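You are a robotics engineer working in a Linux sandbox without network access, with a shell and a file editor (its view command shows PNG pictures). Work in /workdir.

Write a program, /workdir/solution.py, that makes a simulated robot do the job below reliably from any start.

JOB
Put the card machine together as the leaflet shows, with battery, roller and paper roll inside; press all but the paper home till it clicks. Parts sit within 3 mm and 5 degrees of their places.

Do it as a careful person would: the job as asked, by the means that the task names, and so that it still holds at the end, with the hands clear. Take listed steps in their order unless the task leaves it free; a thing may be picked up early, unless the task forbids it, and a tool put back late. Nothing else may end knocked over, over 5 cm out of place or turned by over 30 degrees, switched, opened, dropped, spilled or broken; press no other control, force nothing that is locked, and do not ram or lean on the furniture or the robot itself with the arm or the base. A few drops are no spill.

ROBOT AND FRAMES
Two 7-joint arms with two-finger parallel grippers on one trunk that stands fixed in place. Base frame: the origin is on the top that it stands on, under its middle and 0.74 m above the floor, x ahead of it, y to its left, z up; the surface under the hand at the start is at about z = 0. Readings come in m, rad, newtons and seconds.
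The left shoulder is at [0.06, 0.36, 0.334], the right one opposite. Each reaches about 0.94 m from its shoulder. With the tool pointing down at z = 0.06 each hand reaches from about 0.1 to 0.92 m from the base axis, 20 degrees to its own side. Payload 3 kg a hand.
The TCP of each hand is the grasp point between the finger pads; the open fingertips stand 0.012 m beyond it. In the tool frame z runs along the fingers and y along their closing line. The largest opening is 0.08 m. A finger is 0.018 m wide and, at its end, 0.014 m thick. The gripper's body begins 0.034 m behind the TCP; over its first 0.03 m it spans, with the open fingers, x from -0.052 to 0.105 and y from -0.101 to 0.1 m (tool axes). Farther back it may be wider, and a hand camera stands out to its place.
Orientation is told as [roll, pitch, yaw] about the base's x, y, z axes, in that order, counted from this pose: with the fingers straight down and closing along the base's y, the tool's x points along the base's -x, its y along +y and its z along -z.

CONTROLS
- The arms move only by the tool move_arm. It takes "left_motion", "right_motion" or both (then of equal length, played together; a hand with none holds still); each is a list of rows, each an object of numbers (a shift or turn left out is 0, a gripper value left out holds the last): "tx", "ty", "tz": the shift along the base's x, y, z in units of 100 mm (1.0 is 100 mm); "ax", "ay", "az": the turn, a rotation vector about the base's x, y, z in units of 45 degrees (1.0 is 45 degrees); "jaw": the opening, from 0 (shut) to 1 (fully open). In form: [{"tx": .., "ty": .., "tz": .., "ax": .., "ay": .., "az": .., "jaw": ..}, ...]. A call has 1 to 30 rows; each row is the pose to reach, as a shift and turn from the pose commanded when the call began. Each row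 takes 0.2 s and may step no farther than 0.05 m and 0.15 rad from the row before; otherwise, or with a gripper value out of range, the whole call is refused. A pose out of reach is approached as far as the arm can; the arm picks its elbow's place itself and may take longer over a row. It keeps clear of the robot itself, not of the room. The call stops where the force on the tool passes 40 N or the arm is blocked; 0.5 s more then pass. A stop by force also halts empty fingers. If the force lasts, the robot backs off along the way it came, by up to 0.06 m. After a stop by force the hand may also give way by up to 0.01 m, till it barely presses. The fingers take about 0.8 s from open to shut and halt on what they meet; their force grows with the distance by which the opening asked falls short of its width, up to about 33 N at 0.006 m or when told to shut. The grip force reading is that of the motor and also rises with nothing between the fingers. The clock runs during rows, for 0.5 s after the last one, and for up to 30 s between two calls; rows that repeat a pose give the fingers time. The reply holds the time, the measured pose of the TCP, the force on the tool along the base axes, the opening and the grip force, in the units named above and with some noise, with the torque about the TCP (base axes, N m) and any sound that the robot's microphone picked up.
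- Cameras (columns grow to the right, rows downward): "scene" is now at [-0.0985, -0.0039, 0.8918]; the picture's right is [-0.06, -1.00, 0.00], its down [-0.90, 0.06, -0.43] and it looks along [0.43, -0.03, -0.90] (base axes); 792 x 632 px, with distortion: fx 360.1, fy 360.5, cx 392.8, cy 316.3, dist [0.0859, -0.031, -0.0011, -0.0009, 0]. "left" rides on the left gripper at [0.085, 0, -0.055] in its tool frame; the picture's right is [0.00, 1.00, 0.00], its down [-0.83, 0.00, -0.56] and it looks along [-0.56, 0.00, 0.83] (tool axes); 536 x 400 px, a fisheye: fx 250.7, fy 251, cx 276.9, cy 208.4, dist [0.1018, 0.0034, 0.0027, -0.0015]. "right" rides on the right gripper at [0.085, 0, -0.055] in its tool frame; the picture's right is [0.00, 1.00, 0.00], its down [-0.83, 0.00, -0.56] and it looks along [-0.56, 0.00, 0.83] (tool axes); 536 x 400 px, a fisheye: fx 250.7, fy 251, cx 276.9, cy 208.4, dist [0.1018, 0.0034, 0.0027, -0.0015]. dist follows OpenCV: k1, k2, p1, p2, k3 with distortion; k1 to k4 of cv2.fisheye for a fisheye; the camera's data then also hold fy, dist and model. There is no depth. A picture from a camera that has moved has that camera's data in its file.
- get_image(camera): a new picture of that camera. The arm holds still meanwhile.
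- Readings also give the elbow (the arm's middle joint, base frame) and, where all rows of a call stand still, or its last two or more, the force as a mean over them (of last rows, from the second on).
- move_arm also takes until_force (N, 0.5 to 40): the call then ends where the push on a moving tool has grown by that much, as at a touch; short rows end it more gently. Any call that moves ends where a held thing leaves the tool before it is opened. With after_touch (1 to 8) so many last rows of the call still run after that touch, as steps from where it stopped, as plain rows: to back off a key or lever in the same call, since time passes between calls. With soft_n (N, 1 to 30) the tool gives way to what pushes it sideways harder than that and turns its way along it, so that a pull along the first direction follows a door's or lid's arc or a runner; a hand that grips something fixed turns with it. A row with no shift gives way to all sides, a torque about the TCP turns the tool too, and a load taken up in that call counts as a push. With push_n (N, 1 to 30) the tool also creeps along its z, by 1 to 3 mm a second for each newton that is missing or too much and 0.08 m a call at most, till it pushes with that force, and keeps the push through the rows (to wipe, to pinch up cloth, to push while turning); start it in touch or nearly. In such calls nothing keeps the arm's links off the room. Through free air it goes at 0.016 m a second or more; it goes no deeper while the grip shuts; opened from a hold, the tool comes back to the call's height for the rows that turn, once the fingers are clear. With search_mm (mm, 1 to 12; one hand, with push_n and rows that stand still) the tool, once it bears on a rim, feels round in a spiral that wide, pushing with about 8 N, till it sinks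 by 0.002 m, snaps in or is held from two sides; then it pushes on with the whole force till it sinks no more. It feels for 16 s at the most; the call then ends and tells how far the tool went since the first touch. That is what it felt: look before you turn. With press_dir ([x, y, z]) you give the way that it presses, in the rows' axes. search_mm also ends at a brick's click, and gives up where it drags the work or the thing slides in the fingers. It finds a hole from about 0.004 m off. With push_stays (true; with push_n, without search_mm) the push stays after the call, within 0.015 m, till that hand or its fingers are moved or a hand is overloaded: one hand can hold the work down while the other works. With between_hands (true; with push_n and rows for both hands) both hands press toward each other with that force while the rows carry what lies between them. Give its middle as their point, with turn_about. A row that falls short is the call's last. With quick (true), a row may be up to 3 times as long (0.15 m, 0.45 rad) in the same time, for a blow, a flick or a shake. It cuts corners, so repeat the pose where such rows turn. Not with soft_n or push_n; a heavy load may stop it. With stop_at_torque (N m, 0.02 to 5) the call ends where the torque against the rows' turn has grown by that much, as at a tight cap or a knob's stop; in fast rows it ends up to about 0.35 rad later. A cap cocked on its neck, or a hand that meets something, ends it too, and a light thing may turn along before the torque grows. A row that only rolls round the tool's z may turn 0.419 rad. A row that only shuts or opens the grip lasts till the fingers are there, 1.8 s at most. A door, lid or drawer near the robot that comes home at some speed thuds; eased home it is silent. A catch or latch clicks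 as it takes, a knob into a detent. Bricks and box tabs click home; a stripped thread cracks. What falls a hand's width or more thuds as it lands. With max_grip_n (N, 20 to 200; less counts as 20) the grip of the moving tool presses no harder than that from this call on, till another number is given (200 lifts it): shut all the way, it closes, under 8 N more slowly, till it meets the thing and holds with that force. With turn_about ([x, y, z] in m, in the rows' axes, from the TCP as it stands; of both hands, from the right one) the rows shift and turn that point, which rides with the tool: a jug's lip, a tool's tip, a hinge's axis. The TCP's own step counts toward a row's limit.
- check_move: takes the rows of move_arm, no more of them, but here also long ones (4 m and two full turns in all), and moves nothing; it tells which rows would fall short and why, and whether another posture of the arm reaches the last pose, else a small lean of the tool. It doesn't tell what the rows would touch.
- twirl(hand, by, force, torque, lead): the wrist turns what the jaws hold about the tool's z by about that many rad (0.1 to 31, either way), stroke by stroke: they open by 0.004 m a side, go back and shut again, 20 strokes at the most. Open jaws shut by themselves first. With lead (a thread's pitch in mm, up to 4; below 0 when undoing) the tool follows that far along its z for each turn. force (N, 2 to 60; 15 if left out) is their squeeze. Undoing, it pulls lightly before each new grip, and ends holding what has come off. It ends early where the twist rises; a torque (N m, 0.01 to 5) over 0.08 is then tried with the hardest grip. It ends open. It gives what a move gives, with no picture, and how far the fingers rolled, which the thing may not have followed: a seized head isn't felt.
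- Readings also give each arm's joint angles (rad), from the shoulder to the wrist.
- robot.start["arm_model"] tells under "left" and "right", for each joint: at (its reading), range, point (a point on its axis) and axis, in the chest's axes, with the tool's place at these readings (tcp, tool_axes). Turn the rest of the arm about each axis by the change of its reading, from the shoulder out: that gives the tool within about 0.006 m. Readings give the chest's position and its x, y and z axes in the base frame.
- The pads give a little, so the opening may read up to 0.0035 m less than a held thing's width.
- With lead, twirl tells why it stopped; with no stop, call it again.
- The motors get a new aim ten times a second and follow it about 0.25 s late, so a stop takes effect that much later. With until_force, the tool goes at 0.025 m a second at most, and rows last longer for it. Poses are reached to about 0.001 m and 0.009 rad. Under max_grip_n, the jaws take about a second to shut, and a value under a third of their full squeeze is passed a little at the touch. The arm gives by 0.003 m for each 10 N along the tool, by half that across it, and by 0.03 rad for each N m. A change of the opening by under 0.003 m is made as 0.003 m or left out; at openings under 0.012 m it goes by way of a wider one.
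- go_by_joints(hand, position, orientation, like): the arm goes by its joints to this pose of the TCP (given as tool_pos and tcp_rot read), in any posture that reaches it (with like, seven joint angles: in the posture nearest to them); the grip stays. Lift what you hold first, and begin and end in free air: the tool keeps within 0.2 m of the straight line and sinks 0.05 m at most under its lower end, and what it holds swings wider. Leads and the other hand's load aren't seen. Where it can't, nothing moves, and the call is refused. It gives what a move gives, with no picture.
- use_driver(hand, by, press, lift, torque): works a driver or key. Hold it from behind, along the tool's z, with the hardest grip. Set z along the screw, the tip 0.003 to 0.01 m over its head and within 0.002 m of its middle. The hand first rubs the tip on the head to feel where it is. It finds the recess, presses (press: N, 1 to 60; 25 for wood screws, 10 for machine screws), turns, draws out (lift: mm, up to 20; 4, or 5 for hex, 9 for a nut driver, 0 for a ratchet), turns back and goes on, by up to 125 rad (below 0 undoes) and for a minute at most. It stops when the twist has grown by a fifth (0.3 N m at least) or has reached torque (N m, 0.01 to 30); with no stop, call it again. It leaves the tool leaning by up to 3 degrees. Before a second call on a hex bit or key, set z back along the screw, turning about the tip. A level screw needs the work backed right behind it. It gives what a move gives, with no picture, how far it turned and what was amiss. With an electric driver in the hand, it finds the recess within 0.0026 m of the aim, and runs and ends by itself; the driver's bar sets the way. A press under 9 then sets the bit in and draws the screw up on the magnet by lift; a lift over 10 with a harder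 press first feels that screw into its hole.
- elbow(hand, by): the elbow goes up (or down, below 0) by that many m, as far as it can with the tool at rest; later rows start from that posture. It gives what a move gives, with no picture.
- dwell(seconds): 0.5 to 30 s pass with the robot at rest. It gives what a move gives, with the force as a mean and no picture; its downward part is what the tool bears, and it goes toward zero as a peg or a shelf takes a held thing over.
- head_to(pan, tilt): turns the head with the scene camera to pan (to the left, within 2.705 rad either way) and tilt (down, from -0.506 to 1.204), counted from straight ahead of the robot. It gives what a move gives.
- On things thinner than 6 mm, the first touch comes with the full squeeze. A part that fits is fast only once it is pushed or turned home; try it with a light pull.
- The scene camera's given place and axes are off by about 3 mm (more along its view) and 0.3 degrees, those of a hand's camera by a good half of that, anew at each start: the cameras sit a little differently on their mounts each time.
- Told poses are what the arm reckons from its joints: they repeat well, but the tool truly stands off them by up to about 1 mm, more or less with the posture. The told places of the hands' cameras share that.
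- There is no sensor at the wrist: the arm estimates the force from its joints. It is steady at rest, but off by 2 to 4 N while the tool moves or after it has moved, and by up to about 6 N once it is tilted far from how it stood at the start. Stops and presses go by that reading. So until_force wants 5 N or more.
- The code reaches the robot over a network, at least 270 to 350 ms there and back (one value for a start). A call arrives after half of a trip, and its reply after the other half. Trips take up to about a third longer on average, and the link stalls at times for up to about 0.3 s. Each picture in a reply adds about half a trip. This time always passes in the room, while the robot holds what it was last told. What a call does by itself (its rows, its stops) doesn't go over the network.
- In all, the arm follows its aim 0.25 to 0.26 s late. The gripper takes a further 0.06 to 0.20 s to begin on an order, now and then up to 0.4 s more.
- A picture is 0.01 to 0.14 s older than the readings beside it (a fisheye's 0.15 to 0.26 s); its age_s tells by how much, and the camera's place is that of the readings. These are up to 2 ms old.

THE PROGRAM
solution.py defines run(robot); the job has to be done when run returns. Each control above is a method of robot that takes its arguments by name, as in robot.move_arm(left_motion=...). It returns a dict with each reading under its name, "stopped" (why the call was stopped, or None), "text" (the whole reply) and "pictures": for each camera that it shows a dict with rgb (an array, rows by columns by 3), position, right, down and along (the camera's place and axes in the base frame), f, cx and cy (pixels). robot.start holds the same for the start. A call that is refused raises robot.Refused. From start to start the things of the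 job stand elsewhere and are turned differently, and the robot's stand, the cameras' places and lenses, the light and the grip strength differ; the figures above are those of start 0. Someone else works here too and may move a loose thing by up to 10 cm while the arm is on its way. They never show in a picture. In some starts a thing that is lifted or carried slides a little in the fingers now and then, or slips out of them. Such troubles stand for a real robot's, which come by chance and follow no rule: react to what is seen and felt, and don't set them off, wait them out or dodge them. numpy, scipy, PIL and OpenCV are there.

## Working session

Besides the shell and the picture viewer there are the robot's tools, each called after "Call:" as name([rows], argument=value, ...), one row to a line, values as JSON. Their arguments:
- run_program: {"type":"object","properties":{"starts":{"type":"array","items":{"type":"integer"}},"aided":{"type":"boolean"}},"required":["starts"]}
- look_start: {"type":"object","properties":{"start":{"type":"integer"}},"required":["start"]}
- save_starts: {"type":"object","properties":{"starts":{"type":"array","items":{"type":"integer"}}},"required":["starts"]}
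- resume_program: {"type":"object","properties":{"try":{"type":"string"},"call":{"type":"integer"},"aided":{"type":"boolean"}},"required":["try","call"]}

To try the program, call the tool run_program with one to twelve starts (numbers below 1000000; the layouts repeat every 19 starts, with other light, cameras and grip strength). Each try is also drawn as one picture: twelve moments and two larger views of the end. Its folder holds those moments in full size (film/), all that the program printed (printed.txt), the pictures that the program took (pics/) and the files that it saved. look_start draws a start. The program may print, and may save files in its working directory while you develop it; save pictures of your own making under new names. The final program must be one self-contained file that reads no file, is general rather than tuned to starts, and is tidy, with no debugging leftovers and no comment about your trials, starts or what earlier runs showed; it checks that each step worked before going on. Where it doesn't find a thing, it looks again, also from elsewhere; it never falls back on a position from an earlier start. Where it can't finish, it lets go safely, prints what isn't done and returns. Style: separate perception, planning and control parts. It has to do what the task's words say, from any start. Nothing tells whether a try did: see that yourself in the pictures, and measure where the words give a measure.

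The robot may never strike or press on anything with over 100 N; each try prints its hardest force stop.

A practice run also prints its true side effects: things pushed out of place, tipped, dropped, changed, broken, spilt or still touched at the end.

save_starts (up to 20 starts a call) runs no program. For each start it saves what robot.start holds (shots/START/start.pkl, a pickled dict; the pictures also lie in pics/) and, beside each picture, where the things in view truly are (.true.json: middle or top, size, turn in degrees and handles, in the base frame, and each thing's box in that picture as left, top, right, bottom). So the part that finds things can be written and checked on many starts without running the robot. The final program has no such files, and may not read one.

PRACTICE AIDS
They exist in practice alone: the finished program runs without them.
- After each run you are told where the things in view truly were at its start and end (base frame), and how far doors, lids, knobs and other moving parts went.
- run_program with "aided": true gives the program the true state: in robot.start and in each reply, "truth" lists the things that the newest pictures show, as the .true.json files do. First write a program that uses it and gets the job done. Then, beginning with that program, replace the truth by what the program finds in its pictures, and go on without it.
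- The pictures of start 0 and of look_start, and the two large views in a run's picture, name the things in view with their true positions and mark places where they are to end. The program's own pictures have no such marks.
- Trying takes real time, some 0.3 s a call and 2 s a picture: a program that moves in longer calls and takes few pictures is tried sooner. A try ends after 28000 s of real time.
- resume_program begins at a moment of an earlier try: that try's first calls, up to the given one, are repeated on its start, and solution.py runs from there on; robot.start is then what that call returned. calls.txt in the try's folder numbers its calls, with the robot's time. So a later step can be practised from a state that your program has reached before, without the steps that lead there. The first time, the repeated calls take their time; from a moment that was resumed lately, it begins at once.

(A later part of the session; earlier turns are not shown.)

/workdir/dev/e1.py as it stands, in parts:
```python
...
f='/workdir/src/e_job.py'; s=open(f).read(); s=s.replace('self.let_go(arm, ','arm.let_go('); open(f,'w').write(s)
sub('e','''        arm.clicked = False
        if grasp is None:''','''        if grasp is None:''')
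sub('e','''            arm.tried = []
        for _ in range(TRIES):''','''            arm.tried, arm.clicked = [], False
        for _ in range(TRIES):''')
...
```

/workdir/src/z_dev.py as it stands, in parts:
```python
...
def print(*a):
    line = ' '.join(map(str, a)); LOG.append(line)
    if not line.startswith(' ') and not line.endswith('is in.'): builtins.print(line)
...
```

View /workdir/v/a.png

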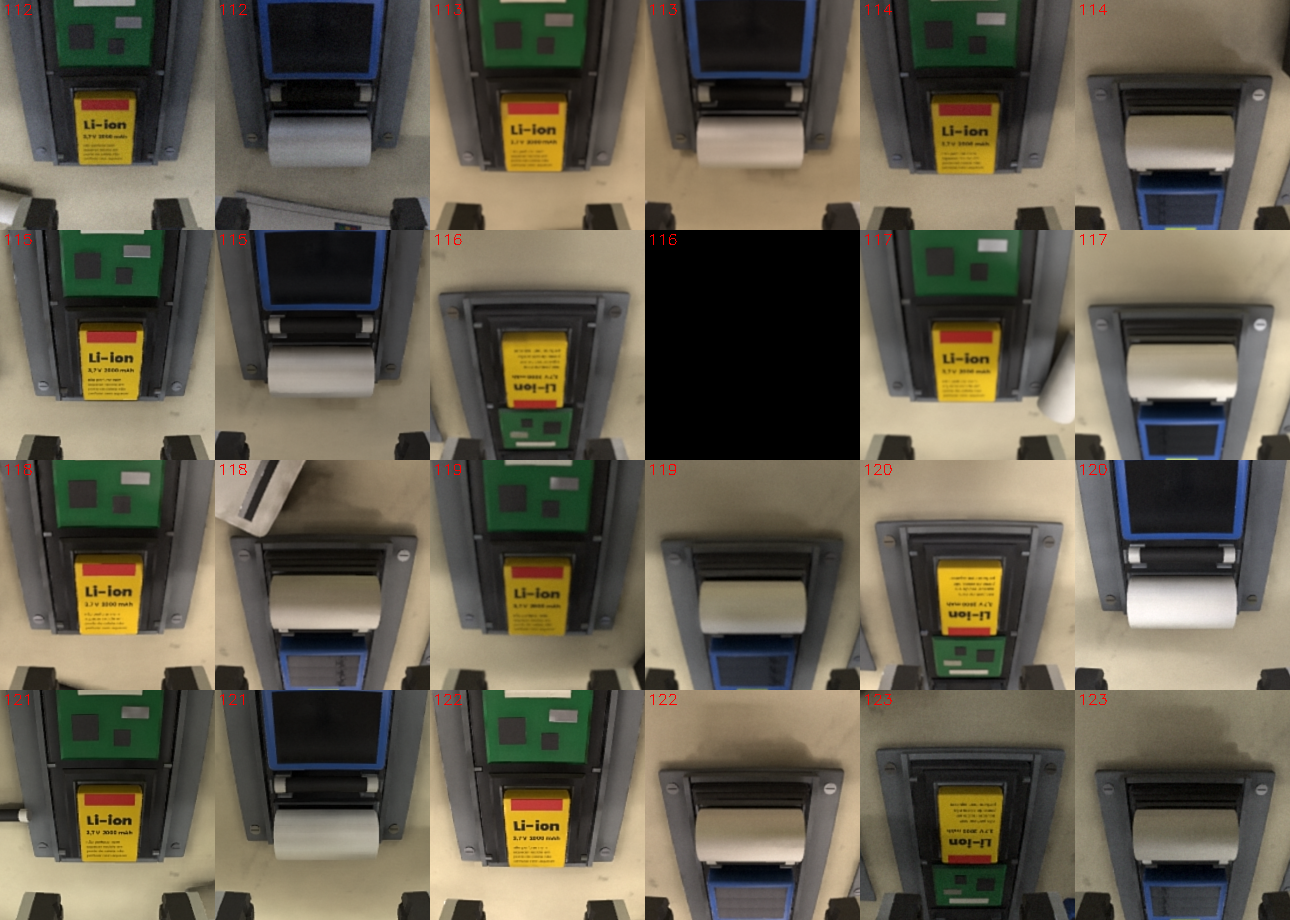

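```bash
cd /workdir && python - <<'E'
import glob,cv2,numpy as np
d='runs/019_start116'
F=sorted(glob.glob(d+'/pics/*.png'),key=lambda f:int(f.split('/')[-1].split('_')[0]))
F=[f for f in F if not f.split('/')[-1].startswith('000')]
ends=[f for f,g in zip(F,F[1:]+['scene']) if 'scene' in g and 'scene' not in f]
cv2.imwrite('v/a.png',np.hstack([cv2.imread(f)[40:300,150:410] for f in ends[-4:]]))
E
```

```text
(no output)
```

View /workdir/v/a.png

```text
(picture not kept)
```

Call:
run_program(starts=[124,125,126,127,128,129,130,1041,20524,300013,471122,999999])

```text
start 124: the program ran to its end; ended at 633 s after 265 calls; force stops 0; side effects: none; picture: runs/020_start124/film.png
truly, at the start (base frame, m): thermal paper roll middle [0.138, -0.23, 0.015], turned 25.0 degrees; card machine battery middle [0.288, 0.049, 0.006], turned -90.0 degrees; card machine keypad middle [0.477, -0.04, 0.011], turned -37.0 degrees; card machine screen middle [0.386, 0.112, 0.01], turned -150.0 degrees; printer roller middle [0.211, -0.22, 0.004], turned 43.0 degrees; printer cover middle [0.467, -0.233, 0.02], turned -82.0 degrees; privacy shield middle [0.456, -0.364, 0.022], turned -39.0 degrees; leaflet middle [0.649, -0.233, 0.133], turned -90.0 degrees; card machine body middle [0.321, -0.1, 0.017], turned -90.0 degrees
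truly, at the end (base frame, m): thermal paper roll middle [0.394, -0.1, 0.035], turned -90.0 degrees; card machine keypad middle [0.265, -0.1, 0.027], turned -90.0 degrees; card machine screen middle [0.328, -0.1, 0.026], turned -90.0 degrees; printer cover middle [0.384, -0.1, 0.036], turned -90.0 degrees; privacy shield middle [0.269, -0.1, 0.038], turned -90.0 degrees
The battery is in.
The keypad is in.
The screen is in.
The roller is in.
The paper roll is in.
The printer cover is in.
The privacy shield: it slipped out of the fingers.
The privacy shield is in.
The card machine is together.

start 125: the program ran to its end; ended at 978 s after 361 calls; force stops 1, the hardest at 40 N; side effects: none; picture: runs/020_start125/film.png
truly, at the start (base frame, m): thermal paper roll middle [0.183, -0.256, 0.015], turned -14.0 degrees; card machine battery middle [0.087, -0.019, 0.006], turned 149.0 degrees; card machine keypad middle [0.089, 0.214, 0.011], turned -63.0 degrees; card machine screen middle [0.367, 0.134, 0.01], turned -20.0 degrees; printer roller middle [0.109, 0.023, 0.004], turned -173.0 degrees; printer cover middle [0.373, -0.289, 0.02], turned 48.0 degrees; privacy shield middle [0.416, -0.143, 0.022], turned 19.0 degrees; leaflet middle [0.581, 0.057, 0.133], turned -90.0 degrees
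truly, at the end (base frame, m): card machine keypad middle [0.215, 0.0, 0.027], turned -90.0 degrees; card machine screen middle [0.278, 0.0, 0.026], turned -90.0 degrees; printer cover middle [0.334, -0.001, 0.036], turned -90.0 degrees; privacy shield middle [0.219, 0.0, 0.038], turned -90.0 degrees
The battery: the fingers did not close on it squarely.
The battery is in.
The keypad: it slipped out of the fingers.
The keypad: it slipped out of the fingers.
The keypad is in.
The screen is in.
The roller is in.
The paper roll is in.
The printer cover: it slipped out of the fingers.
The printer cover is in.
The privacy shield is in.
The card machine is together.

start 126: the program ran to its end; ended at 647 s after 271 calls; force stops 0; side effects: none; picture: runs/020_start126/film.png
truly, at the start (base frame, m): thermal paper roll middle [0.445, -0.135, 0.015], turned 99.0 degrees; card machine battery middle [0.344, 0.243, 0.006], turned 74.0 degrees; card machine keypad middle [0.43, 0.091, 0.011], turned 18.0 degrees; card machine screen middle [0.285, 0.138, 0.01], turned 178.0 degrees; printer roller middle [0.526, -0.279, 0.004], turned -45.0 degrees; printer cover middle [0.291, -0.335, 0.02], turned -38.0 degrees; privacy shield middle [0.078, -0.161, 0.022], turned -39.0 degrees; leaflet middle [0.591, 0.065, 0.133], turned -91.0 degrees; card machine body middle [0.271, 0.0, 0.017], turned -90.0 degrees
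truly, at the end (base frame, m): card machine keypad middle [0.215, 0.0, 0.027], turned -90.0 degrees; card machine screen middle [0.278, 0.0, 0.026], turned -90.0 degrees; printer cover middle [0.334, 0.0, 0.036], turned -90.0 degrees; privacy shield middle [0.219, 0.0, 0.038], turned -90.0 degrees
The battery: it slipped out of the fingers.
The battery is in.
The keypad is in.
The screen is in.
The roller: the fingers did not close on it squarely.
The roller is in.
The paper roll is in.
The printer cover is in.
The privacy shield is in.
The card machine is together.

start 127: the program ran to its end; ended at 550 s after 235 calls; force stops 0; side effects: none; picture: runs/020_start127/film.png
truly, at the start (base frame, m): thermal paper roll middle [0.299, 0.256, 0.015], turned -122.0 degrees; card machine battery middle [0.13, 0.123, 0.006], turned 110.0 degrees; card machine keypad middle [0.49, 0.08, 0.011], turned -55.0 degrees; card machine screen middle [0.207, 0.229, 0.01], turned -80.0 degrees; printer roller middle [0.313, -0.184, 0.004], turned 78.0 degrees; printer cover middle [0.131, -0.189, 0.02], turned -158.0 degrees; privacy shield middle [0.54, -0.177, 0.022], turned -50.0 degrees; leaflet middle [0.666, 0.115, 0.133], turned -92.0 degrees; card machine body middle [0.321, 0.05, 0.017], turned -90.0 degrees
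truly, at the end (base frame, m): card machine keypad middle [0.265, 0.05, 0.027], turned -90.0 degrees; card machine screen middle [0.328, 0.05, 0.026], turned -90.0 degrees; printer cover middle [0.384, 0.05, 0.036], turned -90.0 degrees; privacy shield middle [0.269, 0.05, 0.038], turned -90.0 degrees
The battery is in.
The keypad is in.
The screen is in.
The roller is in.
The paper roll is in.
The printer cover is in.
The privacy shield is in.
The card machine is together.

start 128: the program ran to its end; ended at 575 s after 242 calls; force stops 0; side effects: none; picture: runs/020_start128/film.png
truly, at the start (base frame, m): thermal paper roll middle [0.169, -0.038, 0.015], turned -94.0 degrees; card machine battery middle [0.471, -0.086, 0.006], turned 154.0 degrees; card machine keypad middle [0.294, 0.176, 0.011], turned 38.0 degrees; card machine screen middle [0.37, 0.067, 0.01], turned -75.0 degrees; printer roller middle [0.394, -0.433, 0.004], turned -57.0 degrees; printer cover middle [0.45, -0.317, 0.02], turned -113.0 degrees; privacy shield middle [0.154, -0.232, 0.022], turned -109.0 degrees; leaflet middle [0.646, -0.103, 0.133], turned -86.0 degrees; card machine body middle [0.321, -0.1, 0.017], turned -90.0 degrees
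truly, at the end (base frame, m): card machine keypad middle [0.266, -0.1, 0.027], turned -90.0 degrees; card machine screen middle [0.329, -0.1, 0.026], turned -90.0 degrees; printer cover middle [0.385, -0.1, 0.036], turned -90.0 degrees; privacy shield middle [0.27, -0.1, 0.038], turned -90.0 degrees; wall charger pack middle [0.398, 0.915, 0.053], turned -87.0 degrees
The battery is in.
The keypad is in.
The screen is in.
The roller is in.
The paper roll is in.
The printer cover is in.
The privacy shield is in.
The card machine is together.

start 129: the program ran to its end; ended at 593 s after 256 calls; force stops 0; side effects: none; picture: runs/020_start129/film.png
truly, at the start (base frame, m): thermal paper roll middle [0.21, -0.297, 0.015], turned 86.0 degrees; card machine battery middle [0.125, -0.052, 0.006], turned -143.0 degrees; card machine keypad middle [0.256, 0.206, 0.011], turned 110.0 degrees; card machine screen middle [0.403, 0.236, 0.01], turned 72.0 degrees; printer roller middle [0.439, -0.148, 0.004], turned -153.0 degrees; printer cover middle [0.254, -0.188, 0.02], turned -79.0 degrees; privacy shield middle [0.452, -0.225, 0.022], turned 36.0 degrees; leaflet middle [0.613, 0.114, 0.133], turned -99.0 degrees; card machine body middle [0.321, 0.05, 0.017], turned -90.0 degrees
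truly, at the end (base frame, m): card machine keypad middle [0.265, 0.05, 0.027], turned -90.0 degrees; card machine screen middle [0.328, 0.05, 0.026], turned -90.0 degrees; printer cover middle [0.384, 0.05, 0.036], turned -90.0 degrees; privacy shield middle [0.269, 0.05, 0.038], turned -90.0 degrees
The battery: the fingers did not close on it squarely.
The battery is in.
The keypad is in.
The screen is in.
The roller is in.
The paper roll is in.
The printer cover is in.
The privacy shield is in.
The card machine is together.

start 130: the program ran to its end; ended at 569 s after 246 calls; force stops 0; side effects: none; picture: runs/020_start130/film.png
truly, at the start (base frame, m): thermal paper roll middle [0.101, -0.213, 0.015], turned 30.0 degrees; card machine battery middle [0.271, 0.172, 0.006], turned -154.0 degrees; card machine keypad middle [0.232, 0.298, 0.011], turned 166.0 degrees; card machine screen middle [0.379, 0.195, 0.01], turned -1.0 degrees; printer roller middle [0.46, -0.275, 0.004], turned 91.0 degrees; printer cover middle [0.444, 0.042, 0.02], turned -108.0 degrees; privacy shield middle [0.322, -0.244, 0.022], turned 51.0 degrees; leaflet middle [0.611, 0.051, 0.133], turned -91.0 degrees; card machine body middle [0.271, 0.0, 0.017], turned -90.0 degrees
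truly, at the end (base frame, m): card machine keypad middle [0.216, 0.0, 0.027], turned -90.0 degrees; card machine screen middle [0.279, 0.0, 0.026], turned -90.0 degrees; printer cover middle [0.335, 0.0, 0.036], turned -90.0 degrees; privacy shield middle [0.22, 0.0, 0.038], turned -90.0 degrees
The battery is in.
The keypad is in.
The screen is in.
The roller is in.
The paper roll is in.
The printer cover is in.
The privacy shield is in.
The card machine is together.

start 1041: the program ran to its end; ended at 543 s after 235 calls; force stops 0; side effects: none; picture: runs/020_start1041/film.png
truly, at the start (base frame, m): thermal paper roll middle [0.21, -0.297, 0.015], turned 86.0 degrees; card machine battery middle [0.125, -0.052, 0.006], turned -143.0 degrees; card machine keypad middle [0.256, 0.206, 0.011], turned 110.0 degrees; card machine screen middle [0.403, 0.236, 0.01], turned 72.0 degrees; printer roller middle [0.439, -0.148, 0.004], turned -153.0 degrees; printer cover middle [0.254, -0.188, 0.02], turned -79.0 degrees; privacy shield middle [0.452, -0.225, 0.022], turned 36.0 degrees; leaflet middle [0.613, 0.114, 0.133], turned -99.0 degrees; card machine body middle [0.321, 0.05, 0.017], turned -90.0 degrees
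truly, at the end (base frame, m): card machine keypad middle [0.265, 0.05, 0.027], turned -90.0 degrees; card machine screen middle [0.328, 0.05, 0.026], turned -90.0 degrees; printer cover middle [0.384, 0.05, 0.036], turned -90.0 degrees; privacy shield middle [0.269, 0.05, 0.038], turned -90.0 degrees
The battery is in.
The keypad is in.
The screen is in.
The roller is in.
The paper roll is in.
The printer cover is in.
The privacy shield is in.
The card machine is together.

start 20524: the program ran to its end; ended at 618 s after 266 calls; force stops 0; side effects: none; picture: runs/020_start20524/film.png
truly, at the start (base frame, m): thermal paper roll middle [0.213, -0.272, 0.015], turned 24.0 degrees; card machine battery middle [0.387, 0.294, 0.006], turned 143.0 degrees; card machine keypad middle [0.09, 0.208, 0.011], turned 25.0 degrees; card machine screen middle [0.244, 0.183, 0.01], turned 179.0 degrees; printer roller middle [0.138, 0.082, 0.004], turned 62.0 degrees; printer cover middle [0.477, 0.087, 0.02], turned -29.0 degrees; privacy shield middle [0.472, -0.064, 0.022], turned -64.0 degrees; leaflet middle [0.657, 0.093, 0.133], turned -87.0 degrees; card machine body middle [0.321, 0.05, 0.017], turned -90.0 degrees
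truly, at the end (base frame, m): card machine keypad middle [0.265, 0.051, 0.027], turned -90.0 degrees; card machine screen middle [0.328, 0.051, 0.026], turned -90.0 degrees; printer cover middle [0.384, 0.051, 0.036], turned -90.0 degrees; privacy shield middle [0.269, 0.051, 0.038], turned -90.0 degrees
The battery is in.
The keypad is in.
The screen is in.
The roller is in.
The paper roll is in.
The printer cover is in.
The privacy shield is in.
The card machine is together.

start 300013: the program ran to its end; ended at 679 s after 285 calls; force stops 0; side effects: none; picture: runs/020_start300013/film.png
truly, at the start (base frame, m): thermal paper roll middle [0.249, -0.123, 0.017], turned -15.0 degrees; card machine battery middle [0.16, -0.111, 0.006], turned 12.0 degrees; card machine keypad middle [0.179, 0.246, 0.011], turned 8.0 degrees; card machine screen middle [0.442, 0.108, 0.01], turned -39.0 degrees; printer roller middle [0.323, 0.079, 0.004], turned -156.0 degrees; printer cover middle [0.482, -0.242, 0.02], turned -142.0 degrees; privacy shield middle [0.28, -0.38, 0.022], turned 96.0 degrees; leaflet middle [0.655, -0.069, 0.133], turned -86.0 degrees; card machine body middle [0.321, -0.05, 0.017], turned -90.0 degrees
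truly, at the end (base frame, m): thermal paper roll middle [0.392, -0.05, 0.035], turned -90.0 degrees; card machine keypad middle [0.266, -0.05, 0.027], turned -90.0 degrees; card machine screen middle [0.329, -0.05, 0.026], turned -90.0 degrees; printer roller middle [0.367, -0.05, 0.025], turned -90.0 degrees; printer cover middle [0.385, -0.05, 0.036], turned -90.0 degrees; privacy shield middle [0.27, -0.05, 0.038], turned -90.0 degrees
The battery is in.
The keypad is in.
The screen is in.
The roller: the fingers did not close on it squarely.
The roller is in.
The paper roll is in.
The printer cover is in.
The privacy shield: it slipped out of the fingers.
The privacy shield is in.
The card machine is together.

start 471122: the program ran to its end; ended at 556 s after 242 calls; force stops 0; side effects: none; picture: runs/020_start471122/film.png
truly, at the start (base frame, m): thermal paper roll middle [0.175, 0.15, 0.015], turned -106.0 degrees; card machine battery middle [0.374, 0.338, 0.006], turned -142.0 degrees; card machine keypad middle [0.195, 0.273, 0.011], turned 79.0 degrees; card machine screen middle [0.466, -0.136, 0.01], turned 176.0 degrees; printer roller middle [0.273, 0.224, 0.004], turned 51.0 degrees; printer cover middle [0.347, -0.216, 0.02], turned 169.0 degrees; privacy shield middle [0.127, -0.151, 0.022], turned -90.0 degrees; leaflet middle [0.618, 0.151, 0.133], turned -105.0 degrees; card machine body middle [0.321, 0.05, 0.017], turned -90.0 degrees
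truly, at the end (base frame, m): card machine keypad middle [0.265, 0.05, 0.027], turned -90.0 degrees; card machine screen middle [0.328, 0.05, 0.026], turned -90.0 degrees; printer cover middle [0.384, 0.05, 0.036], turned -90.0 degrees; privacy shield middle [0.269, 0.05, 0.038], turned -90.0 degrees
The battery: the fingers did not close on it squarely.
The battery is in.
The keypad is in.
The screen is in.
The roller is in.
The paper roll is in.
The printer cover is in.
The privacy shield is in.
The card machine is together.

start 999999: the program ran to its end; ended at 692 s after 290 calls; force stops 0; side effects: none; picture: runs/020_start999999/film.png
truly, at the start (base frame, m): thermal paper roll middle [0.138, -0.23, 0.015], turned 25.0 degrees; card machine battery middle [0.288, 0.049, 0.006], turned -90.0 degrees; card machine keypad middle [0.477, -0.04, 0.011], turned -37.0 degrees; card machine screen middle [0.386, 0.112, 0.01], turned -150.0 degrees; printer roller middle [0.211, -0.22, 0.004], turned 43.0 degrees; printer cover middle [0.467, -0.233, 0.02], turned -82.0 degrees; privacy shield middle [0.456, -0.364, 0.022], turned -39.0 degrees; leaflet middle [0.649, -0.233, 0.133], turned -90.0 degrees; card machine body middle [0.321, -0.1, 0.017], turned -90.0 degrees
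truly, at the end (base frame, m): thermal paper roll middle [0.393, -0.101, 0.035], turned -90.0 degrees; card machine keypad middle [0.265, -0.1, 0.027], turned -90.0 degrees; card machine screen middle [0.328, -0.1, 0.026], turned -90.0 degrees; printer cover middle [0.384, -0.101, 0.036], turned -90.0 degrees; privacy shield middle [0.269, -0.1, 0.038], turned -90.0 degrees
The battery is in.
The keypad: the fingers did not close on it squarely.
The keypad is in.
The screen is in.
The roller is in.
The paper roll is in.
The printer cover is in.
The privacy shield is in.
The card machine is together.
```

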